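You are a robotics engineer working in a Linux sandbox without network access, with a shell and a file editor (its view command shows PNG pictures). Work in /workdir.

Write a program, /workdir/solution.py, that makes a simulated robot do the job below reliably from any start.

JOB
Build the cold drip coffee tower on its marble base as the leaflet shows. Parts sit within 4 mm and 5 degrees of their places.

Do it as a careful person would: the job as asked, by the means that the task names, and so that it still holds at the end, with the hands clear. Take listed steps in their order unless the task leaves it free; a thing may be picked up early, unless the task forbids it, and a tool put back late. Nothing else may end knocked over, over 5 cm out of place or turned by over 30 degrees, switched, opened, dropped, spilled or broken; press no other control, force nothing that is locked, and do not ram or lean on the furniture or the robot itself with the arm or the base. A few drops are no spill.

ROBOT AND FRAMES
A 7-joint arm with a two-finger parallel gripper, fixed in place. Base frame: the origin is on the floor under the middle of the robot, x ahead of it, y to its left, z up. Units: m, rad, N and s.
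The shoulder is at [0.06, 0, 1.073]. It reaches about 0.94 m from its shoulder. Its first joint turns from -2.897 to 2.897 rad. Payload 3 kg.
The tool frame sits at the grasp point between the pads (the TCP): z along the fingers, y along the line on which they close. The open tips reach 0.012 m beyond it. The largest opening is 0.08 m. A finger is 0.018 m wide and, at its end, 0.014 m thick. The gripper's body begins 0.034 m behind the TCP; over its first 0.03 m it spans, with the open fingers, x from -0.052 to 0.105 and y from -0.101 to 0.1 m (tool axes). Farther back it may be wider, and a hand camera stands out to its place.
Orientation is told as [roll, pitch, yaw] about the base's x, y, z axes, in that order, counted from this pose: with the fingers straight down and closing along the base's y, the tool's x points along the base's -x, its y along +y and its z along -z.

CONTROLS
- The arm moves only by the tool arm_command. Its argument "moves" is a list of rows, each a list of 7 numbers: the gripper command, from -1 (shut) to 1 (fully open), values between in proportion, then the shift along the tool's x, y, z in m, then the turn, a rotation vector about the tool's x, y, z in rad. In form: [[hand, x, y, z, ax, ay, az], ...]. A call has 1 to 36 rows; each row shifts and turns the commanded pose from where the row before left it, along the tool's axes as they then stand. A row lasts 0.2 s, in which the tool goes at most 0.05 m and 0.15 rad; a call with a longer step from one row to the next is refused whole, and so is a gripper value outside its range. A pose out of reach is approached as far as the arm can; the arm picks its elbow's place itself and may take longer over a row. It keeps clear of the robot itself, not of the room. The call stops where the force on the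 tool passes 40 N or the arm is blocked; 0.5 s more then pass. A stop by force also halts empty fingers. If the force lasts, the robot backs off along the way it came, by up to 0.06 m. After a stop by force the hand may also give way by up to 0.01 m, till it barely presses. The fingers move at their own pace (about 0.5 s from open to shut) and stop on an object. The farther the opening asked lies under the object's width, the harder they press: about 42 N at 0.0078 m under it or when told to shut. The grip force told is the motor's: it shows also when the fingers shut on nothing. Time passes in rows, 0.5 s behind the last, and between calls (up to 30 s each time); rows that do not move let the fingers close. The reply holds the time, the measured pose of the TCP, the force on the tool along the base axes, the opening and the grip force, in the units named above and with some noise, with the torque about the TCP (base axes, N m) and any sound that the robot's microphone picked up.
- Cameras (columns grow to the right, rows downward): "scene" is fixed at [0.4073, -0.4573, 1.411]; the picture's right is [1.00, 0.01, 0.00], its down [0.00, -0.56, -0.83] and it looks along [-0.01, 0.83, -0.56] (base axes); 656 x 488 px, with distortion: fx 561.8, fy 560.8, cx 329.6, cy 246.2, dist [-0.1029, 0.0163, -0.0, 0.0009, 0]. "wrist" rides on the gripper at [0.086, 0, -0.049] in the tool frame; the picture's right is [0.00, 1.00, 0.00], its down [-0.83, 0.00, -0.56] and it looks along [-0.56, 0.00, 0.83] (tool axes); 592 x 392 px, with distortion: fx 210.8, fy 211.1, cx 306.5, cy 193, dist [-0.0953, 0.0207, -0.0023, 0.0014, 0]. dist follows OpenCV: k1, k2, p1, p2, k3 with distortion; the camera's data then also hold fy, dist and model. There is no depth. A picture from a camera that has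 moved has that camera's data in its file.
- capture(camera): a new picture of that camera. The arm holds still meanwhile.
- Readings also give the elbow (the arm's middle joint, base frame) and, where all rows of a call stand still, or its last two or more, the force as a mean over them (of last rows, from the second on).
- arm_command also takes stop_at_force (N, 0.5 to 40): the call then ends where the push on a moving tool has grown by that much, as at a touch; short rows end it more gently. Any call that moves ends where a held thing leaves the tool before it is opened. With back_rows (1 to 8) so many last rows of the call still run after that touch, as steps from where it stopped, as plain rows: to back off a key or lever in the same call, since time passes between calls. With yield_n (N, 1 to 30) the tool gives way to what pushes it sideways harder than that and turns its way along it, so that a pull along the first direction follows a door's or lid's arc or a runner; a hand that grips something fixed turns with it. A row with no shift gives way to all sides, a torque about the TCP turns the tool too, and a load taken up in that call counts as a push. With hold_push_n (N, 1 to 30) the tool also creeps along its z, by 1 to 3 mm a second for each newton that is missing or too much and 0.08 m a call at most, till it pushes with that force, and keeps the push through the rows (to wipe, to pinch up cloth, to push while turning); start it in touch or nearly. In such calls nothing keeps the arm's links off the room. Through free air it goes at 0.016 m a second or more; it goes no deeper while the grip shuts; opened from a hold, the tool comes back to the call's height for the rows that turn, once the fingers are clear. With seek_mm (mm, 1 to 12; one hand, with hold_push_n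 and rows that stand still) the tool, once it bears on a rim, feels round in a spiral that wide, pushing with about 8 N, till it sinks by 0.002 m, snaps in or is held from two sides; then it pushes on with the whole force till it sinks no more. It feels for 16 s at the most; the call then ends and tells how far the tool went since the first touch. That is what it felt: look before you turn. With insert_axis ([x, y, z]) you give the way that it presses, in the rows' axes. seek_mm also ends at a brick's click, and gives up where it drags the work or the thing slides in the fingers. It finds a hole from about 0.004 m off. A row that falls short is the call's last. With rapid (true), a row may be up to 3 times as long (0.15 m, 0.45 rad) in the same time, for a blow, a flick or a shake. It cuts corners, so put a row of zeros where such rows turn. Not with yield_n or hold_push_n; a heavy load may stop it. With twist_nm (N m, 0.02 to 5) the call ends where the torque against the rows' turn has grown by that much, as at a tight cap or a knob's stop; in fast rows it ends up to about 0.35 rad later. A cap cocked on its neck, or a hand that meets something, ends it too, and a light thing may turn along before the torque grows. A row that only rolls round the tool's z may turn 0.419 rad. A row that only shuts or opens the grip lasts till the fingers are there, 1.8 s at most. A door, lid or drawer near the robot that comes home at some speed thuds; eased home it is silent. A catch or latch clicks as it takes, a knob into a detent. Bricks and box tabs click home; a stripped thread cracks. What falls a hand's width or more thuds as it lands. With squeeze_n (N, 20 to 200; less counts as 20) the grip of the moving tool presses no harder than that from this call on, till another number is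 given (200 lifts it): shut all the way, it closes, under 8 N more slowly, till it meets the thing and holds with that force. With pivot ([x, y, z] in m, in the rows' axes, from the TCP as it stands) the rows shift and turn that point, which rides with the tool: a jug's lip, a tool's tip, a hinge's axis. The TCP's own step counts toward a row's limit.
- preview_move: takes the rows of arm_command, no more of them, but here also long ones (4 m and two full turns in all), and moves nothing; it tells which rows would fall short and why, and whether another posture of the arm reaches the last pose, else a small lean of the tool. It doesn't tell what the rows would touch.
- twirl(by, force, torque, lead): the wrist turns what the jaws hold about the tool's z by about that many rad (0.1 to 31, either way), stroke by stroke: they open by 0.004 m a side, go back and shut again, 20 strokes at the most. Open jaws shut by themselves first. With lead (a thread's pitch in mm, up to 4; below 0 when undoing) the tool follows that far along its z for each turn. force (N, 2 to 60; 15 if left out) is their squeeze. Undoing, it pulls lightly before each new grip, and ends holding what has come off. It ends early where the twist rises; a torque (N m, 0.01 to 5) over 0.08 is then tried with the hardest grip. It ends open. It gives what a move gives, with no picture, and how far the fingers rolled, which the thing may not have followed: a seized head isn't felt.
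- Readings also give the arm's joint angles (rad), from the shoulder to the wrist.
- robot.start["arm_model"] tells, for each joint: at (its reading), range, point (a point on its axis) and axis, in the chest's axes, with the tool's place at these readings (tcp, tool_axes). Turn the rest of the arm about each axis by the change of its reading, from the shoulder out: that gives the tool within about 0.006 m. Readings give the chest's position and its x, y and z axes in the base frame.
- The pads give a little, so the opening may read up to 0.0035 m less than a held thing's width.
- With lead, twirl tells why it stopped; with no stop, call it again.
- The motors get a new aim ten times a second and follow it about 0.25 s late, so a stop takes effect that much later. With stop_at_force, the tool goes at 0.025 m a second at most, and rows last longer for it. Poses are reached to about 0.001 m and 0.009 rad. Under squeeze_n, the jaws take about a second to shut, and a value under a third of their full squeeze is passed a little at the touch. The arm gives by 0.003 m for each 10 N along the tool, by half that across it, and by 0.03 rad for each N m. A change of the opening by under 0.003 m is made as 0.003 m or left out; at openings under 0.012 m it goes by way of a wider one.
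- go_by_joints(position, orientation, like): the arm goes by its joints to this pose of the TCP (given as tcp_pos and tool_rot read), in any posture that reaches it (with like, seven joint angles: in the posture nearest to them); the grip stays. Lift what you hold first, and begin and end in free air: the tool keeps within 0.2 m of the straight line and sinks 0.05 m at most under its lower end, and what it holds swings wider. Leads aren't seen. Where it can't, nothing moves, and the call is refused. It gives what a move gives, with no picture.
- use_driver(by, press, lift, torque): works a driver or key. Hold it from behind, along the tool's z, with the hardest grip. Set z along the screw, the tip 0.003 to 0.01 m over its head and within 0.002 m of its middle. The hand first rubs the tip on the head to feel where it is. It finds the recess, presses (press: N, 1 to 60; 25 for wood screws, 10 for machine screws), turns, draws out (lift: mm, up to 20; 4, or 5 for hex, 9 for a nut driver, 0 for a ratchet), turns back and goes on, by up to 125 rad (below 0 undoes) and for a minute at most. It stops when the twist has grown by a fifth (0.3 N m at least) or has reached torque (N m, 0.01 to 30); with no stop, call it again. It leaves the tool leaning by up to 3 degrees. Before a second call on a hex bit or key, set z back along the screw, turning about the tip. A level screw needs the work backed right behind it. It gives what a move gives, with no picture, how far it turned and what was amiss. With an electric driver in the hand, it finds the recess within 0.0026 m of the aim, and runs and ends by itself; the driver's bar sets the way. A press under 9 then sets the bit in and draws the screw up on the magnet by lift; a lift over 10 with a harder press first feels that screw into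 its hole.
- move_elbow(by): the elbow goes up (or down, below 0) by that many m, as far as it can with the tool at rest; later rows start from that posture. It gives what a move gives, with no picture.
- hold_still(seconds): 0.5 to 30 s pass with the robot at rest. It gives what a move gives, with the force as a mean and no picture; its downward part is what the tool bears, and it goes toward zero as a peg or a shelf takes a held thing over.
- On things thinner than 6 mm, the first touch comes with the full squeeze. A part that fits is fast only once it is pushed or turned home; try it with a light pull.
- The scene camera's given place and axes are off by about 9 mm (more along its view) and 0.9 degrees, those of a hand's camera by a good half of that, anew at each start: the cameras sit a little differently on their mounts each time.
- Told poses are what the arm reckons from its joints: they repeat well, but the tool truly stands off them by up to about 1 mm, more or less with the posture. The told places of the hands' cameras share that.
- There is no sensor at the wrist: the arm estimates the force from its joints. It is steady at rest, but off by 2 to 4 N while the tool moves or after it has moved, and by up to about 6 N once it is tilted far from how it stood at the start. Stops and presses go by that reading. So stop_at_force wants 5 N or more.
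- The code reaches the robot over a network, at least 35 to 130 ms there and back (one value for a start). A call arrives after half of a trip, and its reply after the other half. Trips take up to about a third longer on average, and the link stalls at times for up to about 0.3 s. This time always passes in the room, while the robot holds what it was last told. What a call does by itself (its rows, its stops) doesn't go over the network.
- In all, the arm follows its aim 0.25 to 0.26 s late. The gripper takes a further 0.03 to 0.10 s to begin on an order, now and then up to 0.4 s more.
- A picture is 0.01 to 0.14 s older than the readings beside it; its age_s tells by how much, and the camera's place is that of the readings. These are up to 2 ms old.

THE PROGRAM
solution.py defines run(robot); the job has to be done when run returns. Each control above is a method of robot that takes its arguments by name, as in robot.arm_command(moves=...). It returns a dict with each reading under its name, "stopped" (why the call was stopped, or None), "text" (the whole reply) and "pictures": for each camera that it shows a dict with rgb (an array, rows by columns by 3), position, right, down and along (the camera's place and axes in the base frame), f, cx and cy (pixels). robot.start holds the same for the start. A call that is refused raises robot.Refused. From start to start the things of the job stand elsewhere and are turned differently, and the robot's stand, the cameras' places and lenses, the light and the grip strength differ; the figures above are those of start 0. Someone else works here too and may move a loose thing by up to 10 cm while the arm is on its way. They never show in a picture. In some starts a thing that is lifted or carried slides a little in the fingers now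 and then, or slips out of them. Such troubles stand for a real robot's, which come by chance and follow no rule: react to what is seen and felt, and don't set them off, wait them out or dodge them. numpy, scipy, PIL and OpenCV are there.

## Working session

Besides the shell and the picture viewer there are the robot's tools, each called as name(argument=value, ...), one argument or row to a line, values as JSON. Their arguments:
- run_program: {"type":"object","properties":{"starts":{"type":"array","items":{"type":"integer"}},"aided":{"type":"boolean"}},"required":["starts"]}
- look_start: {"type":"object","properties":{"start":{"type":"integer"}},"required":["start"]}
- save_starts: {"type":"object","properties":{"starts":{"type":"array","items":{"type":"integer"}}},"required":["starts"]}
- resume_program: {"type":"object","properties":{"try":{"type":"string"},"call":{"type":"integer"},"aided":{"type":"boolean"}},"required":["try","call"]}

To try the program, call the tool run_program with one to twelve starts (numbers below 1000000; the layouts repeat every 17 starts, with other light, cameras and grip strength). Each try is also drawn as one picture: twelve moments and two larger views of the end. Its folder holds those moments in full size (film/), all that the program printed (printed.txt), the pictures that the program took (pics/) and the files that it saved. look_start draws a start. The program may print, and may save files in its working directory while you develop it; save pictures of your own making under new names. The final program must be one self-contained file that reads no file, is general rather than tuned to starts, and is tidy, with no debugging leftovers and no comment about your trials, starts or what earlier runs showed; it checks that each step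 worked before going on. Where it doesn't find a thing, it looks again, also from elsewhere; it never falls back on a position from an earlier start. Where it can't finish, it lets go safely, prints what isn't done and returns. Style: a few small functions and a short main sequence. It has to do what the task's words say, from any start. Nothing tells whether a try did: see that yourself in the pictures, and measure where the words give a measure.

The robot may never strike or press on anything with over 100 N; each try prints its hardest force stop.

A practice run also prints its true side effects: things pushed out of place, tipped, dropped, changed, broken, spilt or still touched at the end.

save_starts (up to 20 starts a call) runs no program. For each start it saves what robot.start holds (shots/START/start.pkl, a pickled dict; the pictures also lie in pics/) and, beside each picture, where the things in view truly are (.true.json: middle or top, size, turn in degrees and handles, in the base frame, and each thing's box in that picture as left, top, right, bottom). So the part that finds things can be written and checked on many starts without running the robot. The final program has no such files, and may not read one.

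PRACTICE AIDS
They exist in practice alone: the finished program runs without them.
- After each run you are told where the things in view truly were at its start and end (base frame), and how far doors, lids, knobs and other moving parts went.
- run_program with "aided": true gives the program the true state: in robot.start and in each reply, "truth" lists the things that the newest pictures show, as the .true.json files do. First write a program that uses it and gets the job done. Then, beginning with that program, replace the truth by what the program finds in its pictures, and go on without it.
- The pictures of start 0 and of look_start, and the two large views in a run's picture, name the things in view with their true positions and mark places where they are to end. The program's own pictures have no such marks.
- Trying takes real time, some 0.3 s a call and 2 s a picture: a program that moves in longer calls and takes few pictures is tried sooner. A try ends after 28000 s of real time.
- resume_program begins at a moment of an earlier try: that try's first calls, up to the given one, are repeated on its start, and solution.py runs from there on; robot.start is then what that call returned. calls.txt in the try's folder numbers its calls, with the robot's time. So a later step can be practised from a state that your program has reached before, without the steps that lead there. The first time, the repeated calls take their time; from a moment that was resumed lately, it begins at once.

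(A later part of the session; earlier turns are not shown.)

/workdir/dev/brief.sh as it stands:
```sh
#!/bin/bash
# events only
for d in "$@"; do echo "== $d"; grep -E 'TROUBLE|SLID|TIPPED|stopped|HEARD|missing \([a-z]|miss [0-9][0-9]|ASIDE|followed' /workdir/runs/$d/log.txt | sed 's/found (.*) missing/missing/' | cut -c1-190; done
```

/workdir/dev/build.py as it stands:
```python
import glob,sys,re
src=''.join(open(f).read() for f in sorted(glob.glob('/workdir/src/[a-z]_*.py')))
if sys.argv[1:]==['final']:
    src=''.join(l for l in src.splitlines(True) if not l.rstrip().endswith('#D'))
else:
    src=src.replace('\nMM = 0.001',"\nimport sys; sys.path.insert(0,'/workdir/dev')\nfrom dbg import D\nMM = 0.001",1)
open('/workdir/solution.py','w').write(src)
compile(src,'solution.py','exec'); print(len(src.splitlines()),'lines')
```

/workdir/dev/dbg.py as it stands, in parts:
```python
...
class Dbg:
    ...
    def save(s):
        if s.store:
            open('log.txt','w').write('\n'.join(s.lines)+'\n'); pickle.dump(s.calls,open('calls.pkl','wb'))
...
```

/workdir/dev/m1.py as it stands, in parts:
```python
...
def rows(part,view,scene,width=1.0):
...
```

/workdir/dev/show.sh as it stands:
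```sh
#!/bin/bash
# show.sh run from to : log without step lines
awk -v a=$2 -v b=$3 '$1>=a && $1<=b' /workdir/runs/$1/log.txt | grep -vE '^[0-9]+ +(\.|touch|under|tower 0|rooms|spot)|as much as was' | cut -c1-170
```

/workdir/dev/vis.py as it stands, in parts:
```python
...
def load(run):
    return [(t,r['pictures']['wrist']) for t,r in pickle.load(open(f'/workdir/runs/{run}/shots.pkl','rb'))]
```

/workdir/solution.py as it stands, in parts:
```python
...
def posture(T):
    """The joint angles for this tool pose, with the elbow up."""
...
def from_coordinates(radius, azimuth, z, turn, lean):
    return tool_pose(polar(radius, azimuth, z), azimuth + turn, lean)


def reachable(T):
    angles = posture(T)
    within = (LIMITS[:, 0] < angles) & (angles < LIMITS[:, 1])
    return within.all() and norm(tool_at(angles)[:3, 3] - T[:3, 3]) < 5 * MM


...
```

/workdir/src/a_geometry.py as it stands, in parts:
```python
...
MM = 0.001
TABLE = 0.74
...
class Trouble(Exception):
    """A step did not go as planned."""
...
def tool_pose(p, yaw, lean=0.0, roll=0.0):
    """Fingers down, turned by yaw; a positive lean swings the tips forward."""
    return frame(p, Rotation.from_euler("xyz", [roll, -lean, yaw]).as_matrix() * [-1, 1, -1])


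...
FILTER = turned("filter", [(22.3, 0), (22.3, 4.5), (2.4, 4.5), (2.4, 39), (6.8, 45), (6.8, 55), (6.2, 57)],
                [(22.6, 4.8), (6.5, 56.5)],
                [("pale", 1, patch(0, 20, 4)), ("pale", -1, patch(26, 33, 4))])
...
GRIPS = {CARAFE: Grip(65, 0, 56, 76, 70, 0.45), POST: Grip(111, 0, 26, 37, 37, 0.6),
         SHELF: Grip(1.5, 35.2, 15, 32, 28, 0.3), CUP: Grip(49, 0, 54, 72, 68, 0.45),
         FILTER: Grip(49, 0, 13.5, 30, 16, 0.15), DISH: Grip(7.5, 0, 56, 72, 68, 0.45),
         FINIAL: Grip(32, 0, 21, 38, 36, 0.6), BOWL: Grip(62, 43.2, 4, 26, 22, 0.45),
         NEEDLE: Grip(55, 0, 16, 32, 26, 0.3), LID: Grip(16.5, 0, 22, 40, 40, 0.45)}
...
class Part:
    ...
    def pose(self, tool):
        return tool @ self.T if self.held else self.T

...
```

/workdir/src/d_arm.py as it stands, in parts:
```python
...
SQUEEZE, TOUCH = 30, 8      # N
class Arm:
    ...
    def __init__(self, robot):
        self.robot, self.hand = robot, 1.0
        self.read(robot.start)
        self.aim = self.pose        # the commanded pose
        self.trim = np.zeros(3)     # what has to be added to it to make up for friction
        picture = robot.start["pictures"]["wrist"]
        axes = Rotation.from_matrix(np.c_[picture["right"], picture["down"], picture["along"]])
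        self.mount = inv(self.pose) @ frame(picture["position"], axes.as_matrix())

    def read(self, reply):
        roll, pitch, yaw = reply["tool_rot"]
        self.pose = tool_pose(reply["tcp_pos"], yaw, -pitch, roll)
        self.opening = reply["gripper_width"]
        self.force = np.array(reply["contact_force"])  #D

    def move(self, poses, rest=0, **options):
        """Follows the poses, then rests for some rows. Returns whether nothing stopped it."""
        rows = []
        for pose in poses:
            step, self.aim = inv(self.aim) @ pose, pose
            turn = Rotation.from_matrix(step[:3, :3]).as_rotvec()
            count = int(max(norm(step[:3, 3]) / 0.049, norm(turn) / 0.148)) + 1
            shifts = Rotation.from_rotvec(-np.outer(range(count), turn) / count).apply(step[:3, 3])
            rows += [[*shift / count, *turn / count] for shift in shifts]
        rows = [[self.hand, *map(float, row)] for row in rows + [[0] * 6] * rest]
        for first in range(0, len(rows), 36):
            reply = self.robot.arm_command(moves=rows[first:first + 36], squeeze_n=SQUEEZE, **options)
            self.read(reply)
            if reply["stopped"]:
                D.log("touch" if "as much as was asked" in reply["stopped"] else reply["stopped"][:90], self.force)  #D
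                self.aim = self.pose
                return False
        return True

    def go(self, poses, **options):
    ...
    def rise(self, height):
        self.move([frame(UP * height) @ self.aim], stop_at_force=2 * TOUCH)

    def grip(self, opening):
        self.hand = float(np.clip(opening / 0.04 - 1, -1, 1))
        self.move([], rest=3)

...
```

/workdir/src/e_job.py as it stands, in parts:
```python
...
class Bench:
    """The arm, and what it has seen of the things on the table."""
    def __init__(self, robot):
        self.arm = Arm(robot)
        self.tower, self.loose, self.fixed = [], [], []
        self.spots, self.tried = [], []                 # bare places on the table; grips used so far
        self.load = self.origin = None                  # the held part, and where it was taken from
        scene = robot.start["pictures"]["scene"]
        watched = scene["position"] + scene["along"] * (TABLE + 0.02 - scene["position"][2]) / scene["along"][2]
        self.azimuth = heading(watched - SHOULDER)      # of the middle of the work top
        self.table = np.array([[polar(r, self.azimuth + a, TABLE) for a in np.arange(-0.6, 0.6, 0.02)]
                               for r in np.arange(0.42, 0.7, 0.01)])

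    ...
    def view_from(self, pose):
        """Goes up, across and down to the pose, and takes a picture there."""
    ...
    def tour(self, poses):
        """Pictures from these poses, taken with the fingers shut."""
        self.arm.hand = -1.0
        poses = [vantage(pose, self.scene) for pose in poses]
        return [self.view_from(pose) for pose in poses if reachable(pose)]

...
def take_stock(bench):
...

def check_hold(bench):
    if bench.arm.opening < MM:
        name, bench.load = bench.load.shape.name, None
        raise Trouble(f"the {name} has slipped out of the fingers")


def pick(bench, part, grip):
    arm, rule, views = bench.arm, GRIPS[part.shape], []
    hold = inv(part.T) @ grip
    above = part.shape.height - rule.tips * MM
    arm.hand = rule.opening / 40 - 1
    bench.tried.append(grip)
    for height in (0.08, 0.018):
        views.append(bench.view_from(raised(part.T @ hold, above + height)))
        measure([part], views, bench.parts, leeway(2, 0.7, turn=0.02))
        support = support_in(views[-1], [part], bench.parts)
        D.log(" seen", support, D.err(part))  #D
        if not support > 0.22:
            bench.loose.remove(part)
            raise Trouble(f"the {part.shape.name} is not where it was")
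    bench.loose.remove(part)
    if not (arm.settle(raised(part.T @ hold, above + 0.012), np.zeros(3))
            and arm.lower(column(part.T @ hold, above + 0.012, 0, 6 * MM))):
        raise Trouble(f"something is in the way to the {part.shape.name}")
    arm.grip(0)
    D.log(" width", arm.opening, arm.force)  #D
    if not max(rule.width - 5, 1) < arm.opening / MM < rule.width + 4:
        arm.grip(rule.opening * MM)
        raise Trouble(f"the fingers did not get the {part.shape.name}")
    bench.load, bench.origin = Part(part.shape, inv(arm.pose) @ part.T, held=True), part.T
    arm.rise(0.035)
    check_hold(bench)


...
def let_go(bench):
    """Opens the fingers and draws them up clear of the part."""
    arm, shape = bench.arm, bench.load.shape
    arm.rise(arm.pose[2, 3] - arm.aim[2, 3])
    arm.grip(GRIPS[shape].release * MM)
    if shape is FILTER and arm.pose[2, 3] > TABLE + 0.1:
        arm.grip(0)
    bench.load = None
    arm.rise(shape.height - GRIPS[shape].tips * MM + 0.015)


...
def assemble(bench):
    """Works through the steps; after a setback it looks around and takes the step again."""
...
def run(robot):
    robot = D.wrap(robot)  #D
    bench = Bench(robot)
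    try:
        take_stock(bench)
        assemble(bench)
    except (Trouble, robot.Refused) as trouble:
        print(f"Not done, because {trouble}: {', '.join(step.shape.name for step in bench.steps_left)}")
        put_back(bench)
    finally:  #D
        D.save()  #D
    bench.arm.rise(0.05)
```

View /workdir/runs/021_start51/film.png

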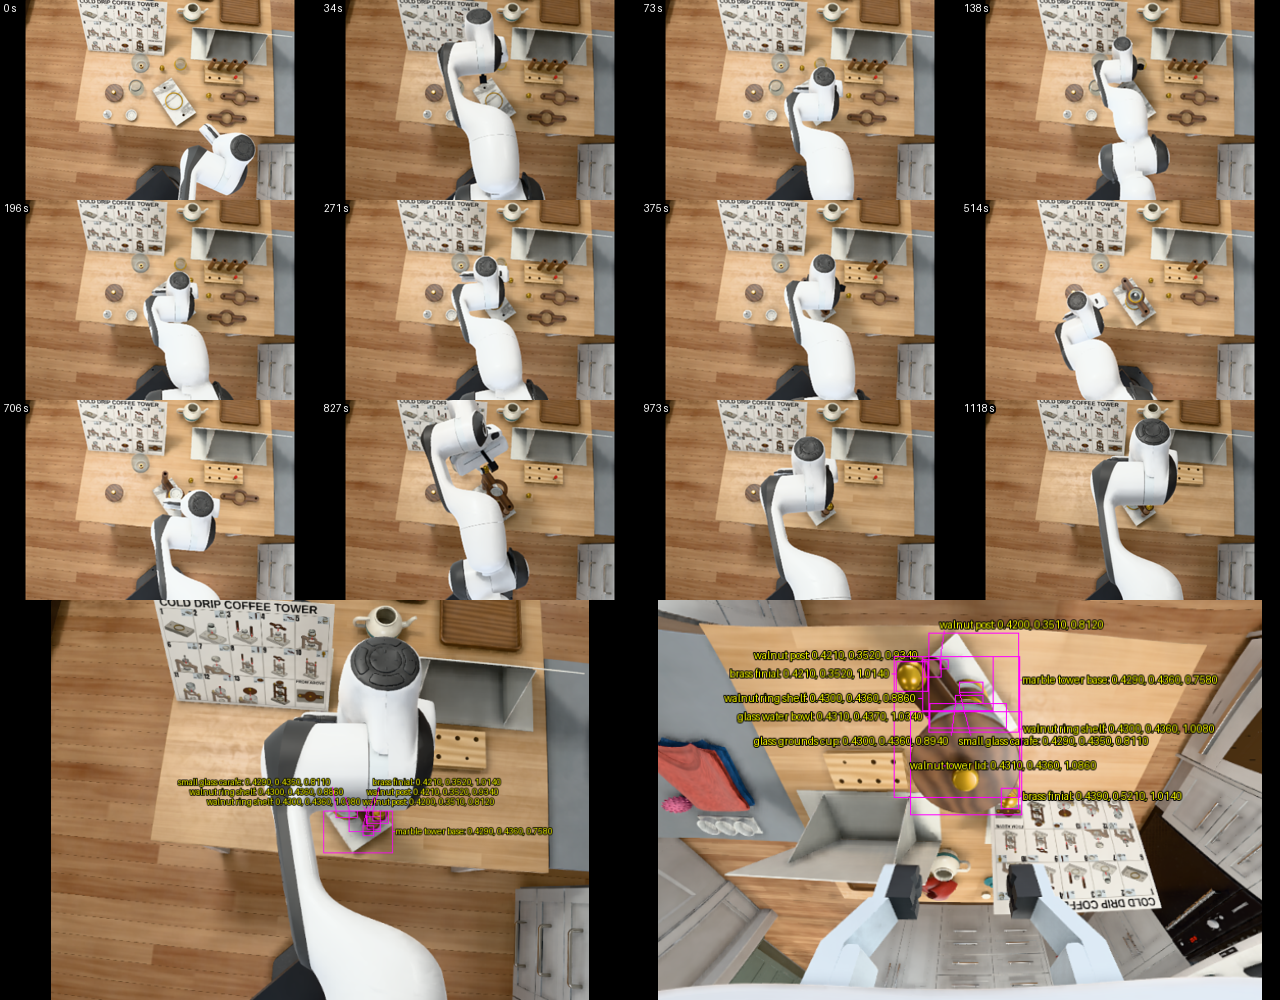

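```bash
cd /workdir; grep -E 'placed|STEP' runs/021_start51/log.txt | cut -c1-120; ls runs/021_start51/film; python3 dev/build.py
```

```text
64 STEP 0 finial ASIDE 13.6 [1.25 -0.00]
98 STEP 1 carafe 29 [-0.00 -0.00]
130  placed 0.477 <0.3 0.6 -0.2> d[-0.30 -0.20 -0.00] tilt 0.0
130 STEP 2 post 9.45 [-0.51 0.15]
177  placed 0.749 <0.1 0.0 0.2> d[0.06 -0.12 0.00] tilt 0.0
177 STEP 3 post 9.45 [-0.45 0.15]
225  placed 0.585 <0.3 0.3 0.8> d[0.39 0.05 0.00] tilt 0.0
225 STEP 4 shelf 35.5 [-0.37 -0.00]
254  placed 0.66 <0.2 -0.2 0.7 y-0.5> d[0.33 0.33 -0.00] tilt 0.0
254 STEP 5 cup 23 [-0.01 -0.00]
304  placed 0.5 <0.0 0.2 0.3> d[-0.07 0.05 0.00] tilt 0.0
304 STEP 6 filter 27 [0.04 -0.00]
361  placed 0.356 <-0.3 -0.1 0.7> d[0.32 0.00 0.00] tilt 0.0
361 STEP 7 dish 35.5 [0.06 -0.00]
395 STEP 7 dish 35.5 [-0.47 -0.00]
432  placed 0.703 <-0.2 0.3 0.6> d[0.05 -0.70 0.00] tilt 0.0
432 STEP 8 post 11.5 [-0.56 0.60]
481  placed 0.532 <0.2 1.0 -0.2> d[-0.13 0.60 0.00] tilt 0.0
481 STEP 9 post 20.7 [0.02 0.15]
528  placed 0.372 <-0.3 0.7 -0.5> d[-0.19 -0.15 0.00] tilt 0.0
528 STEP 10 shelf 19.2 [-0.37 -0.00]
565  placed 0.567 <-0.2 -0.0 0.0 y0.1> d[-0.35 -0.05 0.00] tilt 0.0
565 STEP 11 finial 17 [-1.15 -0.60]
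612  placed 0.525 <0.0 -0.1 -0.4> d[0.33 0.47 0.00] tilt 0.0
612 STEP 12 finial 14.7 [-0.65 -0.30]
654  placed 0.515 <-0.0 -0.2 -0.1> d[-0.05 0.25 0.00] tilt 0.0
654 STEP 13 bowl 23 [0.01 -0.00]
695  placed 0.46 <0.3 0.3 0.6> d[-0.05 -0.63 0.00] tilt 0.0
695 STEP 14 needle 20 [0.02 -0.00]
761  placed 0.347 <-0.4 -0.1 0.7> d[0.36 1.26 -0.00] tilt 0.0
761 STEP 15 lid 30.5 [-0.00 -0.00]
792  placed 0.497 <0.2 0.7 -0.0> d[0.55 -0.01 0.00] tilt 0.0
00_0s.png
01_34s.png
02_73s.png
03_138s.png
04_196s.png
05_271s.png
06_375s.png
07_514s.png
08_706s.png
09_827s.png
10_973s.png
11_1118s.png
1262 lines
```

run_program(
  starts=[97,98,99,100,101,103,104,105],
  aided=true,
)

```text
start 97: the program ran to its end; ended at 888 s after 684 calls; force stops 0; side effects: none; picture: runs/022_start97/film.png
truly, at the start (base frame, m): marble tower base middle [0.629, 0.035, 0.758], turned -87.0 degrees; walnut post middle [0.756, -0.165, 0.81], turned -89.0 degrees; walnut post middle [0.757, -0.215, 0.81], turned -89.0 degrees; walnut post middle [0.759, -0.265, 0.81], turned -89.0 degrees; walnut post middle [0.76, -0.315, 0.81], turned -89.0 degrees; walnut ring shelf middle [0.596, -0.265, 0.746], turned -87.0 degrees; brass finial middle [0.698, -0.375, 0.766], turned -11.0 degrees; walnut ring shelf middle [0.451, -0.208, 0.746], turned -95.0 degrees; brass finial middle [0.703, -0.216, 0.768], turned -89.0 degrees; small glass carafe middle [0.671, 0.233, 0.781], turned 139.0 degrees; glass grounds cup middle [0.497, 0.223, 0.776], turned 111.0 degrees; steel filter disc middle [0.508, -0.016, 0.768], turned 65.0 degrees; white drip dish middle [0.495, 0.389, 0.749], turned 5.0 degrees; glass water bowl middle [0.717, 0.377, 0.782], turned -92.0 degrees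; red valve needle middle [0.705, -0.291, 0.775], turned -89.0 degrees; walnut tower lid middle [0.6, 0.36, 0.756], turned -90.0 degrees
truly, at the end (base frame, m): marble tower base middle [0.629, 0.035, 0.758], turned -87.0 degrees; walnut post middle [0.625, 0.12, 0.812], turned -14.0 degrees; walnut post middle [0.633, -0.05, 0.812], turned -44.0 degrees; walnut post middle [0.625, 0.121, 0.934], turned -44.0 degrees; walnut post middle [0.633, -0.05, 0.934], turned -75.0 degrees; walnut ring shelf middle [0.629, 0.035, 1.008], turned -88.0 degrees; brass finial middle [0.625, 0.121, 1.014], turned 35.0 degrees; walnut ring shelf middle [0.629, 0.035, 0.886], turned -87.0 degrees; brass finial middle [0.633, -0.05, 1.014], turned -42.0 degrees; small glass carafe middle [0.629, 0.035, 0.811], turned 125.0 degrees; glass grounds cup middle [0.629, 0.036, 0.894], turned 82.0 degrees; glass water bowl middle [0.629, 0.035, 1.034], turned -124.0 degrees; walnut tower lid middle [0.63, 0.035, 1.086], turned -119.0 degrees

start 98: the program ran to its end; ended at 972 s after 707 calls; force stops 0; side effects: none; picture: runs/022_start98/film.png
truly, at the start (base frame, m): marble tower base middle [0.494, 0.506, 0.758], turned 44.0 degrees; walnut post middle [0.68, 0.461, 0.81], turned -45.0 degrees; walnut post middle [0.716, 0.426, 0.81], turned -45.0 degrees; walnut post middle [0.751, 0.39, 0.81], turned -45.0 degrees; walnut post middle [0.786, 0.355, 0.81], turned -45.0 degrees; walnut ring shelf middle [0.643, 0.288, 0.746], turned -47.0 degrees; brass finial middle [0.372, 0.413, 0.766], turned -4.0 degrees; walnut ring shelf middle [0.536, 0.241, 0.746], turned 136.0 degrees; brass finial middle [0.829, 0.312, 0.766], turned 78.0 degrees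; small glass carafe middle [0.421, 0.636, 0.781], turned -116.0 degrees; glass grounds cup middle [0.254, 0.553, 0.776], turned -47.0 degrees; steel filter disc middle [0.28, 0.452, 0.768], turned -156.0 degrees; white drip dish middle [0.137, 0.602, 0.749], turned -48.0 degrees; glass water bowl middle [0.234, 0.809, 0.782], turned 135.0 degrees; red valve needle middle [0.73, 0.334, 0.775], turned -45.0 degrees; walnut tower lid middle [0.101, 0.76, 0.756], turned 35.0 degrees
truly, at the end (base frame, m): marble tower base middle [0.494, 0.506, 0.758], turned 44.0 degrees; walnut post middle [0.555, 0.565, 0.812], turned 46.0 degrees; walnut post middle [0.434, 0.447, 0.934], turned -28.0 degrees; walnut post middle [0.555, 0.565, 0.934], turned -91.0 degrees; walnut post middle [0.433, 0.446, 0.812], turned -61.0 degrees; walnut ring shelf middle [0.494, 0.506, 1.008], turned 44.0 degrees; brass finial middle [0.434, 0.447, 1.014], turned 56.0 degrees; walnut ring shelf middle [0.494, 0.506, 0.886], turned -136.0 degrees; brass finial middle [0.555, 0.565, 1.014], turned 109.0 degrees; small glass carafe middle [0.493, 0.505, 0.811], turned -130.0 degrees; glass grounds cup middle [0.494, 0.506, 0.894], turned -76.0 degrees; steel filter disc middle [0.494, 0.506, 0.89], turned -170.0 degrees; white drip dish middle [0.494, 0.506, 0.932], turned -77.0 degrees; glass water bowl middle [0.494, 0.505, 1.034], turned 71.0 degrees; walnut tower lid middle [0.494, 0.505, 1.086], turned 6.0 degrees

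start 99: the program ran to its end; ended at 974 s after 732 calls; force stops 0; side effects: none; picture: runs/022_start99/film.png
truly, at the start (base frame, m): marble tower base middle [0.38, 0.575, 0.758], turned 134.0 degrees; walnut post middle [0.562, 0.45, 0.81], turned -47.0 degrees; walnut post middle [0.596, 0.414, 0.81], turned -47.0 degrees; walnut post middle [0.631, 0.377, 0.81], turned -47.0 degrees; walnut post middle [0.665, 0.341, 0.81], turned -47.0 degrees; walnut ring shelf middle [0.505, 0.202, 0.746], turned 45.0 degrees; brass finial middle [0.262, 0.528, 0.766], turned 26.0 degrees; walnut ring shelf middle [0.313, 0.289, 0.746], turned 138.0 degrees; brass finial middle [0.306, 0.491, 0.766], turned -148.0 degrees; small glass carafe middle [0.133, 0.635, 0.781], turned 153.0 degrees; glass grounds cup middle [0.361, 0.413, 0.776], turned 168.0 degrees; steel filter disc middle [0.128, 0.492, 0.768], turned -24.0 degrees; white drip dish middle [0.019, 0.592, 0.749], turned -81.0 degrees; glass water bowl middle [0.151, 0.81, 0.782], turned -40.0 degrees; red valve needle middle [0.609, 0.322, 0.775], turned -47.0 degrees; walnut tower lid middle [-0.011, 0.732, 0.756], turned 128.0 degrees
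truly, at the end (base frame, m): marble tower base middle [0.38, 0.575, 0.758], turned 134.0 degrees; walnut post middle [0.439, 0.513, 0.934], turned -32.0 degrees; walnut post middle [0.321, 0.637, 0.934], turned -62.0 degrees; walnut post middle [0.439, 0.513, 0.812], turned -77.0 degrees; walnut post middle [0.321, 0.636, 0.812], turned -59.0 degrees; walnut ring shelf middle [0.38, 0.575, 0.886], turned 133.0 degrees; brass finial middle [0.321, 0.637, 1.014], turned 84.0 degrees; walnut ring shelf middle [0.38, 0.575, 1.008], turned 134.0 degrees; brass finial middle [0.439, 0.513, 1.014], turned -133.0 degrees; small glass carafe middle [0.379, 0.575, 0.811], turned 123.0 degrees; glass grounds cup middle [0.38, 0.575, 0.894], turned 178.0 degrees; steel filter disc middle [0.38, 0.575, 0.89], turned -55.0 degrees; white drip dish middle [0.38, 0.575, 0.932], turned -112.0 degrees; glass water bowl middle [0.38, 0.574, 1.034], turned -88.0 degrees; walnut tower lid middle [0.38, 0.574, 1.086], turned 98.0 degrees

start 100: the program ran to its end; ended at 905 s after 689 calls; force stops 0; side effects: none; picture: runs/022_start100/film.png
truly, at the start (base frame, m): marble tower base middle [0.276, 0.561, 0.758], turned 35.0 degrees; walnut post middle [0.557, 0.436, 0.81], turned -42.0 degrees; walnut post middle [0.594, 0.403, 0.81], turned -42.0 degrees; walnut post middle [0.631, 0.369, 0.81], turned -42.0 degrees; walnut post middle [0.668, 0.335, 0.81], turned -42.0 degrees; walnut ring shelf middle [0.516, 0.276, 0.746], turned -42.0 degrees; brass finial middle [0.472, 0.545, 0.766], turned 22.0 degrees; walnut ring shelf middle [0.345, 0.28, 0.746], turned 140.0 degrees; brass finial middle [0.454, 0.463, 0.766], turned -125.0 degrees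; small glass carafe middle [0.207, 0.717, 0.781], turned -46.0 degrees; glass grounds cup middle [0.134, 0.632, 0.776], turned 140.0 degrees; steel filter disc middle [0.078, 0.554, 0.768], turned 172.0 degrees; white drip dish middle [0.014, 0.616, 0.749], turned -137.0 degrees; glass water bowl middle [0.149, 0.812, 0.782], turned -44.0 degrees; red valve needle middle [0.613, 0.312, 0.775], turned -42.0 degrees; walnut tower lid middle [-0.012, 0.759, 0.756], turned 126.0 degrees
truly, at the end (base frame, m): marble tower base middle [0.276, 0.561, 0.758], turned 35.0 degrees; walnut post middle [0.346, 0.609, 0.812], turned 46.0 degrees; walnut post middle [0.206, 0.512, 0.812], turned 2.0 degrees; walnut post middle [0.206, 0.512, 0.934], turned 2.0 degrees; walnut ring shelf middle [0.276, 0.561, 1.008], turned 35.0 degrees; brass finial middle [0.206, 0.512, 1.014], turned 54.0 degrees; walnut ring shelf middle [0.276, 0.561, 0.886], turned -145.0 degrees; brass finial middle [0.345, 0.609, 1.014], turned -111.0 degrees; small glass carafe middle [0.275, 0.56, 0.811], turned -61.0 degrees; glass grounds cup middle [0.276, 0.562, 0.894], turned 125.0 degrees; steel filter disc middle [0.275, 0.561, 0.89], turned 142.0 degrees; white drip dish middle [0.276, 0.562, 0.932], turned -167.0 degrees; glass water bowl middle [0.276, 0.561, 1.034], turned -71.0 degrees; walnut tower lid middle [0.277, 0.561, 1.086], turned 95.0 degrees

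start 101: the program ran to its end; ended at 1028 s after 757 calls; force stops 0; side effects: none; picture: runs/022_start101/film.png
truly, at the start (base frame, m): marble tower base middle [0.606, 0.141, 0.758], turned 95.0 degrees; walnut post middle [0.661, -0.054, 0.81], turned -90.0 degrees; walnut post middle [0.661, -0.104, 0.81], turned -90.0 degrees; walnut post middle [0.661, -0.154, 0.81], turned -90.0 degrees; walnut post middle [0.661, -0.204, 0.81], turned -90.0 degrees; walnut ring shelf middle [0.524, -0.144, 0.746], turned -89.0 degrees; brass finial middle [0.452, 0.131, 0.766], turned -45.0 degrees; walnut ring shelf middle [0.413, -0.096, 0.746], turned -87.0 degrees; brass finial middle [0.581, -0.339, 0.766], turned -18.0 degrees; small glass carafe middle [0.501, 0.335, 0.781], turned 164.0 degrees; glass grounds cup middle [0.372, 0.244, 0.776], turned 112.0 degrees; steel filter disc middle [0.442, 0.06, 0.768], turned -132.0 degrees; white drip dish middle [0.379, 0.499, 0.749], turned 2.0 degrees; glass water bowl middle [0.613, 0.444, 0.782], turned -178.0 degrees; red valve needle middle [0.607, -0.179, 0.775], turned -90.0 degrees; walnut tower lid middle [0.494, 0.505, 0.756], turned -99.0 degrees
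truly, at the end (base frame, m): marble tower base middle [0.606, 0.141, 0.758], turned 95.0 degrees; walnut post middle [0.614, 0.057, 0.934], turned -73.0 degrees; walnut post middle [0.599, 0.226, 0.934], turned -103.0 degrees; walnut post middle [0.614, 0.057, 0.812], turned -149.0 degrees; walnut post middle [0.599, 0.226, 0.812], turned -91.0 degrees; walnut ring shelf middle [0.606, 0.141, 1.008], turned -85.0 degrees; brass finial middle [0.614, 0.057, 1.014], turned -61.0 degrees; walnut ring shelf middle [0.606, 0.141, 0.886], turned -85.0 degrees; brass finial middle [0.599, 0.226, 1.014], turned 42.0 degrees; small glass carafe middle [0.606, 0.141, 0.811], turned 135.0 degrees; glass grounds cup middle [0.605, 0.142, 0.894], turned 74.0 degrees; steel filter disc middle [0.604, 0.141, 0.89], turned -134.0 degrees; white drip dish middle [0.606, 0.141, 0.932], turned -26.0 degrees; glass water bowl middle [0.606, 0.141, 1.034], turned 167.0 degrees; walnut tower lid middle [0.606, 0.141, 1.086], turned -129.0 degrees

start 103: the program ran to its end; ended at 954 s after 713 calls; force stops 0; side effects: none; picture: runs/022_start103/film.png
truly, at the start (base frame, m): marble tower base middle [0.284, 0.522, 0.758], turned -42.0 degrees; walnut post middle [0.576, 0.439, 0.81], turned -45.0 degrees; walnut post middle [0.612, 0.403, 0.81], turned -45.0 degrees; walnut post middle [0.647, 0.368, 0.81], turned -45.0 degrees; walnut post middle [0.683, 0.333, 0.81], turned -45.0 degrees; walnut ring shelf middle [0.534, 0.256, 0.746], turned -43.0 degrees; brass finial middle [0.495, 0.456, 0.766], turned -10.0 degrees; walnut ring shelf middle [0.423, 0.22, 0.746], turned -41.0 degrees; brass finial middle [0.701, 0.212, 0.766], turned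 51.0 degrees; small glass carafe middle [0.319, 0.675, 0.781], turned 134.0 degrees; glass grounds cup middle [0.169, 0.437, 0.776], turned 72.0 degrees; steel filter disc middle [0.278, 0.36, 0.768], turned -178.0 degrees; white drip dish middle [0.032, 0.595, 0.749], turned -34.0 degrees; glass water bowl middle [0.155, 0.646, 0.782], turned 135.0 degrees; red valve needle middle [0.627, 0.312, 0.775], turned -45.0 degrees; walnut tower lid middle [0.078, 0.745, 0.756], turned 117.0 degrees
truly, at the end (base frame, m): marble tower base middle [0.284, 0.522, 0.758], turned -42.0 degrees; walnut post middle [0.22, 0.578, 0.812], turned 59.0 degrees; walnut post middle [0.348, 0.466, 0.934], turned -13.0 degrees; walnut post middle [0.221, 0.579, 0.934], turned -56.0 degrees; walnut post middle [0.348, 0.466, 0.812], turned -102.0 degrees; walnut ring shelf middle [0.284, 0.522, 1.008], turned -42.0 degrees; brass finial middle [0.348, 0.466, 1.014], turned -55.0 degrees; walnut ring shelf middle [0.284, 0.522, 0.886], turned -41.0 degrees; brass finial middle [0.221, 0.578, 1.014], turned 113.0 degrees; small glass carafe middle [0.284, 0.521, 0.811], turned 134.0 degrees; glass grounds cup middle [0.284, 0.522, 0.894], turned 58.0 degrees; glass water bowl middle [0.284, 0.522, 1.034], turned 116.0 degrees; walnut tower lid middle [0.284, 0.522, 1.086], turned 84.0 degrees

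start 104: the program ran to its end; ended at 1027 s after 742 calls; force stops 0; side effects: none; picture: runs/022_start104/film.png
truly, at the start (base frame, m): marble tower base middle [0.563, 0.122, 0.758], turned -94.0 degrees; walnut post middle [0.657, -0.055, 0.81], turned -90.0 degrees; walnut post middle [0.657, -0.105, 0.81], turned -90.0 degrees; walnut post middle [0.657, -0.155, 0.81], turned -90.0 degrees; walnut post middle [0.657, -0.205, 0.81], turned -90.0 degrees; walnut ring shelf middle [0.513, -0.177, 0.746], turned -89.0 degrees; brass finial middle [0.457, 0.176, 0.766], turned -62.0 degrees; walnut ring shelf middle [0.408, -0.104, 0.746], turned -85.0 degrees; brass finial middle [0.603, -0.105, 0.768], turned -90.0 degrees; small glass carafe middle [0.577, 0.354, 0.781], turned 77.0 degrees; glass grounds cup middle [0.378, 0.116, 0.776], turned -145.0 degrees; steel filter disc middle [0.413, 0.291, 0.768], turned -94.0 degrees; white drip dish middle [0.383, 0.439, 0.749], turned 166.0 degrees; glass water bowl middle [0.617, 0.529, 0.782], turned -146.0 degrees; red valve needle middle [0.603, -0.18, 0.775], turned -90.0 degrees; walnut tower lid middle [0.442, 0.558, 0.756], turned -81.0 degrees
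truly, at the end (base frame, m): marble tower base middle [0.563, 0.122, 0.758], turned -94.0 degrees; walnut post middle [0.556, 0.037, 0.934], turned -74.0 degrees; walnut post middle [0.57, 0.206, 0.934], turned -90.0 degrees; walnut post middle [0.556, 0.037, 0.812], turned -91.0 degrees; walnut post middle [0.57, 0.206, 0.812], turned -15.0 degrees; walnut ring shelf middle [0.563, 0.122, 1.008], turned -95.0 degrees; brass finial middle [0.556, 0.037, 1.014], turned -60.0 degrees; walnut ring shelf middle [0.563, 0.122, 0.886], turned -94.0 degrees; brass finial middle [0.57, 0.206, 1.014], turned -14.0 degrees; small glass carafe middle [0.562, 0.122, 0.811], turned 62.0 degrees; glass grounds cup middle [0.563, 0.121, 0.894], turned -144.0 degrees; glass water bowl middle [0.562, 0.122, 1.034], turned 179.0 degrees; walnut tower lid middle [0.563, 0.122, 1.086], turned -125.0 degrees

start 105: the program ran to its end; ended at 1008 s after 715 calls; force stops 0; side effects: none; picture: runs/022_start105/film.png
truly, at the start (base frame, m): marble tower base middle [0.345, 0.451, 0.758], turned -64.0 degrees; walnut post middle [0.539, 0.39, 0.81], turned -45.0 degrees; walnut post middle [0.574, 0.355, 0.81], turned -45.0 degrees; walnut post middle [0.609, 0.32, 0.81], turned -45.0 degrees; walnut post middle [0.645, 0.284, 0.81], turned -45.0 degrees; walnut ring shelf middle [0.529, 0.197, 0.746], turned -41.0 degrees; brass finial middle [0.683, 0.222, 0.766], turned 112.0 degrees; walnut ring shelf middle [0.379, 0.183, 0.746], turned -41.0 degrees; brass finial middle [0.27, 0.272, 0.766], turned -61.0 degrees; small glass carafe middle [0.238, 0.63, 0.781], turned -180.0 degrees; glass grounds cup middle [0.181, 0.388, 0.776], turned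 179.0 degrees; steel filter disc middle [-0.002, 0.537, 0.768], turned 91.0 degrees; white drip dish middle [0.113, 0.511, 0.749], turned 66.0 degrees; glass water bowl middle [0.122, 0.762, 0.782], turned -57.0 degrees; red valve needle middle [0.589, 0.264, 0.775], turned -45.0 degrees; walnut tower lid middle [0.064, 0.643, 0.756], turned -45.0 degrees
truly, at the end (base frame, m): marble tower base middle [0.345, 0.451, 0.758], turned -64.0 degrees; walnut post middle [0.383, 0.375, 0.934], turned -31.0 degrees; walnut post middle [0.307, 0.528, 0.934], turned -104.0 degrees; walnut post middle [0.383, 0.375, 0.812], turned -45.0 degrees; walnut post middle [0.307, 0.528, 0.812], turned 30.0 degrees; walnut ring shelf middle [0.345, 0.452, 1.008], turned -64.0 degrees; brass finial middle [0.307, 0.528, 1.014], turned 157.0 degrees; walnut ring shelf middle [0.345, 0.452, 0.886], turned -64.0 degrees; brass finial middle [0.383, 0.375, 1.014], turned -61.0 degrees; small glass carafe middle [0.345, 0.451, 0.811], turned 165.0 degrees; glass grounds cup middle [0.345, 0.451, 0.894], turned 166.0 degrees; steel filter disc middle [0.345, 0.45, 0.89], turned 46.0 degrees; white drip dish middle [0.345, 0.451, 0.932], turned 37.0 degrees; glass water bowl middle [0.345, 0.452, 1.034], turned -86.0 degrees; walnut tower lid middle [0.345, 0.451, 1.086], turned -77.0 degrees
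```

```bash
cd /workdir; dev/brief.sh $(cd runs; ls -d 022_*) | cut -c1-150; for r in runs/022_*; do echo $r $(grep -A60 'STEP 14' $r/log.txt | grep -E ' (down|placed)' | head -2 | cut -c1-60); done; cat runs/022_*/printed.txt | head
```

```text
== 022_start100
== 022_start101
201 TROUBLE the shelf is not where it was
217 tower followed <0.3 -0.1 1.4 y0.1>
== 022_start103
212  held 0.403 <-0.4 0.9 -0.4 y0.2 T2> d[1.18 0.26 0.64] tilt 1.6 SLID 1.5 0.35 TIPPED 0.68
509  held 0.462 <-1.1 0.7 -0.3 T1> d[-0.98 0.45 1.16] tilt 0.1 SLID 1.5 0.41 
597  held 0.193 <-0.9 0.0 0.4> d[2.01 0.10 -0.07] tilt 0.0  TIPPED 0.40
661 TROUBLE the lid is not where it was
== 022_start104
294  held 0.536 <-0.1 0.2 0.6> d[-0.66 -0.10 5.65] tilt 0.2 SLID 6.0 0.30 
478 HEARD thud
478 stopped in row 9: the held thing left the tool; the commanded pose is now the measured one [-0.30 0.80 0.00]
478 TROUBLE the arm did not get where it was sent
== 022_start105
== 022_start97
== 022_start98
== 022_start99
239 TROUBLE the cup is not where it was
503  held 0.606 <0.3 0.5 -0.2 y-0.1> d[1.35 0.35 0.83] tilt 0.4 SLID 1.5 0.50 
runs/022_start100 647 down -0.15 <-0.1 2.4 -30.2> [1.20 -6.10 6.90] 652 placed 0.408 <-0.1 0.6 1.1> d[-0.00 -0.01 0.00] tilt 0.
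runs/022_start101 715 down -0.162 <1.1 1.7 -30.8> [0.10 0.30 9.10] 720 placed 0.437 <0.7 1.5 1.5> d[0.15 0.12 0.00] tilt 0.0
runs/022_start103 650 down 0.912 <-0.8 -0.1 -29.8> [-1.00 -2.80 5.40] 655 placed 0.456 <-0.5 0.1 0.3> d[0.08 0.38 0.00] tilt 0.0
runs/022_start104 695 down 0.567 <0.0 0.3 -30.1 T1> [-1.10 -0.80 7.10] 700 placed 0.434 <0.2 0.3 0.3> d[-0.20 0.03 0.00] tilt 0.0
runs/022_start105 673 down 0.715 <0.8 0.5 -29.5> [-1.90 -1.40 4.20] 678 placed 0.467 <0.7 0.6 1.0> d[0.29 0.12 0.00] tilt 0.0
runs/022_start97 645 down 0.901 <-0.9 -0.1 -30.5> [-1.00 1.60 4.40] 650 placed 0.46 <-0.7 0.3 -0.2> d[0.33 -0.09 0.00] tilt 0.0
runs/022_start98 666 down 0.869 <-0.5 -1.3 -30.7> [1.50 -1.80 4.80] 671 placed 0.46 <-0.4 -0.8 -0.5> d[0.03 0.15 0.00] tilt 0.0
runs/022_start99 690 down 0.395 <-1.2 -0.9 -30.6> [1.10 -1.40 5.80] 695 placed 0.507 <-0.1 0.2 1.1> d[-0.21 0.07 0.00] tilt 0.0
```

```bash
cd /workdir; dev/show.sh 022_start104 445 560 | head -50; sed -n '474,484p' runs/022_start104/calls.txt | cut -c1-220
```

```text
456  down -1.05 <1.4 0.5 -37.3> [-0.90 -0.70 2.90]
461  placed 0.582 <-0.0 0.4 -0.2> d[0.28 -0.35 0.00] tilt 0.0
461 STEP 10 shelf 19.3 [-0.41 -0.00]
465  seen 0.711 <0.0 0.0 -0.3 y-0.0>
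467  seen 0.637 <-0.1 -0.0 0.1 y-0.1>
476  width 0.0148 [0.90 -0.50 0.00]
477  placing 40 [-1.16 -0.00]
478 HEARD thud
478 stopped in row 9: the held thing left the tool; the commanded pose is now the measured one [-0.30 0.80 0.00]
478 miss 0.863 0.002 [0.47 -0.44 1.06 -0.41 -0.00] [0.47 -0.44 1.06 -0.41 -0.00]
478 TROUBLE the arm did not get where it was sent
478  placing 20.4 [-0.41 -0.00]
496 found ((shelf <-0.1 0.4 -1.0 y0.1>)) missing ()
496 STEP 10 shelf 17.1 [-0.55 -0.15]
502  seen 0.707 <-0.0 0.4 -0.3 y-0.1>
504  seen 0.657 <-0.0 0.5 -0.0 y-0.1>
512  width 0.0148 [0.30 0.00 -0.50]
513  placing 40 [-1.16 -0.15]
517  held 0.461 <-0.0 0.5 -0.1 y-1.1> d[1.45 -0.20 0.33] tilt 0.1  
519  held 0.544 <-0.2 0.0 -0.5 y-0.5> d[0.18 -0.20 -0.12] tilt 0.2  
523  down -0.282 <0.2 0.4 -9.8 y-1.5> [-1.10 -0.60 6.50]
528  placed 0.49 <-0.6 0.5 0.5 y-0.3> d[-0.49 0.47 0.00] tilt 0.0
528 STEP 11 finial 16.3 [-0.68 -0.30]
532  seen 0.434 <-0.4 0.2 -0.3>
534  seen 0.414 <-0.5 0.4 0.2>
542  width 0.0213 [-0.40 0.10 0.80]
543  placing 40 [0.06 -0.30]
547  held 0.433 <0.3 -0.2 1.0> d[-0.74 -0.14 -0.54] tilt 0.1  
549  held 0.411 <0.3 -0.1 0.8> d[0.26 0.14 -0.05] tilt 0.3  
474 630.0 s arm_command
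475 630.9 s arm_command
476 632.6 s arm_command
477 634.7 s arm_command
478 637.0 s arm_command
479 648.9 s arm_command
480 649.0 s capture
481 651.0 s arm_command
482 652.6 s go_by_joints
483 653.8 s arm_command
484 653.9 s capture
```

```bash
cd /workdir; python3 - <<'E'
import pickle
for r,a in (('021_start51',372),('022_start104',475)):
    c=pickle.load(open(f'runs/{r}/calls.pkl','rb'))
    for i in range(a,a+6):
        n,k,x=c[i]
        print(r,i,n,len(k.get('moves',[])),x.get('clock'),x.get('tcp_pos'),x.get('gripper_width'),x.get('grip_force'),x.get('stopped'))
    print(c[a+3][2]['text'][:600])
E
grep -h ' width' runs/022_*/log.txt | awk '{printf "%.0f ", $3*1000}' | tr ' ' '\n' | sort -n | uniq -c | tr '\n' ';'
```

```text
021_start51 372 arm_command 1 523.1 [0.2194, 0.524, 0.7658] 0.0721 0.1 None
021_start51 373 arm_command 1 523.9 [0.2196, 0.5241, 0.76] 0.0721 0.0 None
021_start51 374 arm_command 3 525.8 [0.2198, 0.5238, 0.76] 0.0551 25.0 None
021_start51 375 arm_command 1 527.5 [0.2198, 0.5236, 0.7889] 0.0357 0.1 stopped in row 1: the held thing left the tool; the commanded pose is now the measured one
021_start51 376 arm_command 8 529.8 [0.2197, 0.5227, 0.9941] 0.0 0.0 None
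021_start51 377 go_by_joints 0 531.5 [0.4312, 0.4363, 0.9944] 0.0 0.0 None
clock: 527.5
tcp_pos: [0.2198, 0.5236, 0.7889]
tool_rot: [0.002, -0.003, 1.328]
contact_force: [-0.3, -0.1, -1.3]
ft_torque: [-0.06, -0.01, 0.09]
gripper_width: 0.0357
grip_force: 0.1
joint angles: [1.288, 0.501, -0.01, 2.213, 0.017, 0.424, -0.066]
elbow: [0.1239, 0.2152, 1.3111]
joints allow a turn about the tool's z of: [2.793, -4.363]
chest position: [0.0001, 0.0, 1.0729]
chest axes: [[1.0, 0.0, 0.0], [0.0, 1.0, -0.0001], [0.0, 0.0001, 1.0]]
stopped in row 1: the held thing left the tool; the commanded pose is now the measured one
022_start104 475 arm_command 1 630.9 [0.4861, -0.2001, 0.7543] 0.0323 0.1 None
022_start104 476 arm_command 3 632.6 [0.4861, -0.2, 0.7542] 0.0148 24.6 None
022_start104 477 arm_command 1 634.7 [0.4857, -0.2001, 0.7893] 0.0148 24.5 None
022_start104 478 arm_command 10 637.0 [0.4852, -0.1994, 1.061] 0.0 31.9 stopped in row 9: the held thing left the tool; the commanded pose is now the measured one
022_start104 479 arm_command 9 648.9 [0.4866, -0.1998, 0.7941] 0.0 32.1 None
022_start104 480 capture 0 None None None None None
clock: 637.0
tcp_pos: [0.4852, -0.1994, 1.061]
tool_rot: [-0.004, 0.004, -0.851]
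contact_force: [-0.3, 0.8, 0.0]
ft_torque: [0.04, -0.15, 0.03]
gripper_width: 0.0
grip_force: 31.9
joint angles: [-0.407, -0.218, -0.03, 2.34, -0.01, 1.023, 0.422]
elbow: [0.0701, -0.007, 1.399]
joints allow a turn about the tool's z of: [1.745, -4.189]
chest position: [-0.0, 0.0, 1.073]
chest axes: [[1.0, 0.0, 0.0], [0.0, 1.0, 0.0], [0.0, 0.0, 1.0]]
heard: thud
stopped in row 9: the held thing left the tool; the commanded pose is now the measured one
      2 2;      1 3;      5 4;      4 12;      4 13;      5 14;     20 15;     24 21;      1 24;      3 25;     28 26;      3 52;      1 53;      9 54;     10 55;      1 56;
```

```bash
cd /workdir; cp -r src tmp/src_v3; python3 - <<'E'
import re
p='src/d_arm.py'; s=open(p).read()
s=s.replace('''        self.robot, self.hand = robot, 1.0
        self.read(robot.start)
        self.aim = self.pose        # the commanded pose
''','''        self.robot, self.hand = robot, 1.0
        self.load = None            # the held part
        self.read(robot.start)
        self.aim = self.pose        # the commanded pose
''')
s=s.replace('''    def read(self, reply):
        roll, pitch, yaw = reply["tool_rot"]
        self.pose = tool_pose(reply["tcp_pos"], yaw, -pitch, roll)
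        self.opening = reply["gripper_width"]
        self.force = np.array(reply["contact_force"])  #D
''','''    def read(self, reply):
        """Takes in a reply and checks the hold. Returns whether the call ran to its end."""
        (roll, pitch, yaw), stopped = reply["tool_rot"], reply.get("stopped") or ""
        self.pose, self.opening = tool_pose(reply["tcp_pos"], yaw, -pitch, roll), reply["gripper_width"]
        self.force = np.array(reply["contact_force"])  #D
        if stopped:
            D.log("touch" if "as much as was asked" in stopped else stopped[:90], self.force, self.pose[:3, 3])  #D
            self.aim = self.pose
        if self.load and (self.opening < MM or "left the tool" in stopped):
            name, self.load, self.aim = self.load.shape.name, None, self.pose
            raise Trouble(f"the {name} has slipped out of the fingers")
        return not stopped
''')
s=s.replace('''        for first in range(0, len(rows), 36):
            reply = self.robot.arm_command(moves=rows[first:first + 36], squeeze_n=SQUEEZE, **options)
            self.read(reply)
            if reply["stopped"]:
                D.log("touch" if "as much as was asked" in reply["stopped"] else reply["stopped"][:90], self.force)  #D
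                self.aim = self.pose
                return False
        return True
''','''        return all(self.read(self.robot.arm_command(moves=rows[first:first + 36], squeeze_n=SQUEEZE, **options))
                   for first in range(0, len(rows), 36))
''')
s=s.replace('''            self.read(reply)
            self.aim = self.pose if reply["stopped"] else pose
            if reply["stopped"]:
                D.log(reply["stopped"][:90], self.force)  #D
                raise Trouble("the arm was stopped on its way")
''','''            if not self.read(reply):
                raise Trouble("the arm was stopped on its way")
            self.aim = pose
''')
open(p,'w').write(s)
p='src/e_job.py'; s=open(p).read()
s=s.replace('''        self.load = self.origin = None                  # the held part, and where it was taken from
''','''        self.origin = None                              # where the held part was taken from
''')
s=s.replace('''def check_hold(bench):
    if bench.arm.opening < MM:
        name, bench.load = bench.load.shape.name, None
        raise Trouble(f"the {name} has slipped out of the fingers")


''','')
s=s.replace('    check_hold(bench)\n','')
s=s.replace('''    arm, shape = bench.arm, bench.load.shape
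    arm.rise(arm.pose[2, 3] - arm.aim[2, 3])
    arm.grip(GRIPS[shape].release * MM)
    if shape is FILTER and arm.pose[2, 3] > TABLE + 0.1:
        arm.grip(0)
    bench.load = None
''','''    arm, shape = bench.arm, bench.load.shape
    arm.load = None
    arm.rise(arm.pose[2, 3] - arm.aim[2, 3])
    arm.grip(GRIPS[shape].release * MM)
    if shape is FILTER and arm.pose[2, 3] > TABLE + 0.1:
        arm.grip(0)
''')
s=s.replace("bench.load, bench.origin = Part(","arm.load, bench.origin = Part(")
s=s.replace("self.load","self.arm.load").replace("bench.load","bench.arm.load")
s=s.replace('''    bench = Bench(robot)
    try:
        take_stock(bench)
        assemble(bench)
''','''    bench = Bench(robot)
    home = bench.arm.pose
    try:
        take_stock(bench)
        assemble(bench)
''')
s=s.replace('''    finally:  #D
        D.save()  #D
    bench.arm.rise(0.05)
''','''    finally:  #D
        D.save()  #D
    with suppress(Trouble, robot.Refused):
        bench.view_from(home)
    D.save()  #D
''')
open(p,'w').write(s)
E
grep -n "arm.load" src/e_job.py; python3 dev/build.py; python3 - <<'E'
import pickle,glob,numpy as np
for f in sorted(glob.glob('/workdir/shots/*/start.pkl'))[:40]:
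    s=pickle.load(open(f,'rb')); print(f.split('/')[-2],s['tcp_pos'],s['tool_rot'], end=' | ')
E
```

```text
25:        return self.tower + self.loose + ([self.arm.load] if self.arm.load else [])
39:            level = crossing(arm.pose, pose, round(arm.opening, 3), self.scene, self.arm.load)
159:    arm.load, bench.origin = Part(part.shape, inv(arm.pose) @ part.T, held=True), part.T
179:    pose, room = plan_placing(bench.arm.load, goal, bench.scene)
182:        raise Trouble(f"there is no room to set the {bench.arm.load.shape.name} down")
183:    return inv(goal) @ pose @ bench.arm.load.T
187:    view = bench.view_from(raised(goal @ inv(bench.arm.load.T), height))
188:    measure_load(bench.arm.load, view)
195:    arm, load = bench.arm, bench.arm.load
212:    arm, shape = bench.arm, bench.arm.load.shape
213:    arm.load = None
223:    goal, shape = goal @ facing(bench, goal), bench.arm.load.shape
235:    for goal in [bench.origin, *roomiest(bench.spots, bench.scene, bench.arm.load.shape)] if bench.arm.load else []:
237:            if bench.arm.load:
318:    if bench.arm.load:
319:        raise Trouble(f"the {bench.arm.load.shape.name} cannot be put down")
1256 lines
0 [0.0277, 0.3798, 1.0878] [-0.002, 0.0, -0.002] | 1 [-0.0025, 0.4468, 1.0144] [0.0, -0.002, 0.0] | 10 [0.3544, 0.3311, 1.0411] [0.0, 0.0, 0.0] | 11 [0.3713, 0.419, 1.0146] [0.0, 0.0, 0.002] | 12 [0.3983, 0.3513, 1.0808] [0.0, 0.0, 0.0] | 13 [0.3123, 0.4645, 1.0895] [0.0, 0.001, 0.002] | 14 [0.3968, 0.2252, 1.0744] [0.0, 0.0, 0.0] | 15 [0.1693, 0.3453, 1.0789] [0.0, 0.0, 0.0] | 16 [0.1823, 0.3282, 1.0113] [0.0, 0.002, -0.002] | 2 [0.4771, -0.1256, 1.0915] [0.0, 0.0, -0.002] | 3 [0.2883, 0.464, 1.0803] [0.0, 0.0, 0.0] | 4 [0.346, 0.4396, 1.086] [-0.002, 0.0, 0.0] | 5 [0.5075, -0.0611, 1.0421] [0.0, 0.0, 0.0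] | 6 [0.3965, 0.1383, 0.9952] [0.0, 0.002, 0.0] | 7 [-0.1211, 0.4891, 1.0868] [0.0, 0.0, 0.0] | 8 [0.4068, 0.2644, 1.0572] [0.0, 0.0, 0.0] | 9 [0.1742, 0.4029, 1.0736] [0.0, 0.0, 0.002] | 
```

```bash
cd /workdir; python3 - <<'E'
p='src/e_job.py'; s=open(p).read()
s=s.replace('''    home = bench.arm.pose
''','')
s=s.replace('''        bench.view_from(home)
''','''        bench.tour([from_coordinates(0.33, bench.azimuth, 1.1, 0, 0)])      # the hand clear of the tower
''')
open(p,'w').write(s)
E
python3 dev/build.py; cd dev; OMP_NUM_THREADS=1 python3 - <<'E'
import sys; sys.path.insert(0,'/workdir')
from solution import *
for r in (.28,.3,.33,.36):
    for z in (1.1,1.2,1.3):
        T=from_coordinates(r,.8,z,0,0); print(r,z,reachable(T),posture(T).round(2))
E
```

```text
1255 lines
0.28 1.1 True [ 0.8  -0.91  0.    2.76 -0.    1.3   0.  ]
0.28 1.2 True [ 0.8  -0.89  0.    2.49 -0.    1.54  0.  ]
0.28 1.3 True [ 0.8  -0.8   0.    2.18  0.    1.76  0.  ]
0.3 1.1 True [ 0.8  -0.83  0.    2.72  0.    1.26  0.  ]
0.3 1.2 True [ 0.8  -0.83  0.    2.46  0.    1.51  0.  ]
0.3 1.3 True [ 0.8  -0.74  0.    2.15 -0.    1.74  0.  ]
0.33 1.1 True [ 0.8  -0.72  0.    2.65 -0.    1.21  0.  ]
0.33 1.2 True [ 0.8  -0.73  0.    2.4  -0.    1.47  0.  ]
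0.33 1.3 True [ 0.8  -0.66  0.    2.09 -0.    1.71  0.  ]
0.36 1.1 True [ 0.8  -0.61  0.    2.58 -0.    1.17  0.  ]
0.36 1.2 True [ 0.8  -0.63  0.    2.34  0.    1.44  0.  ]
0.36 1.3 True [ 0.8  -0.57  0.    2.03  0.    1.68  0.  ]
```

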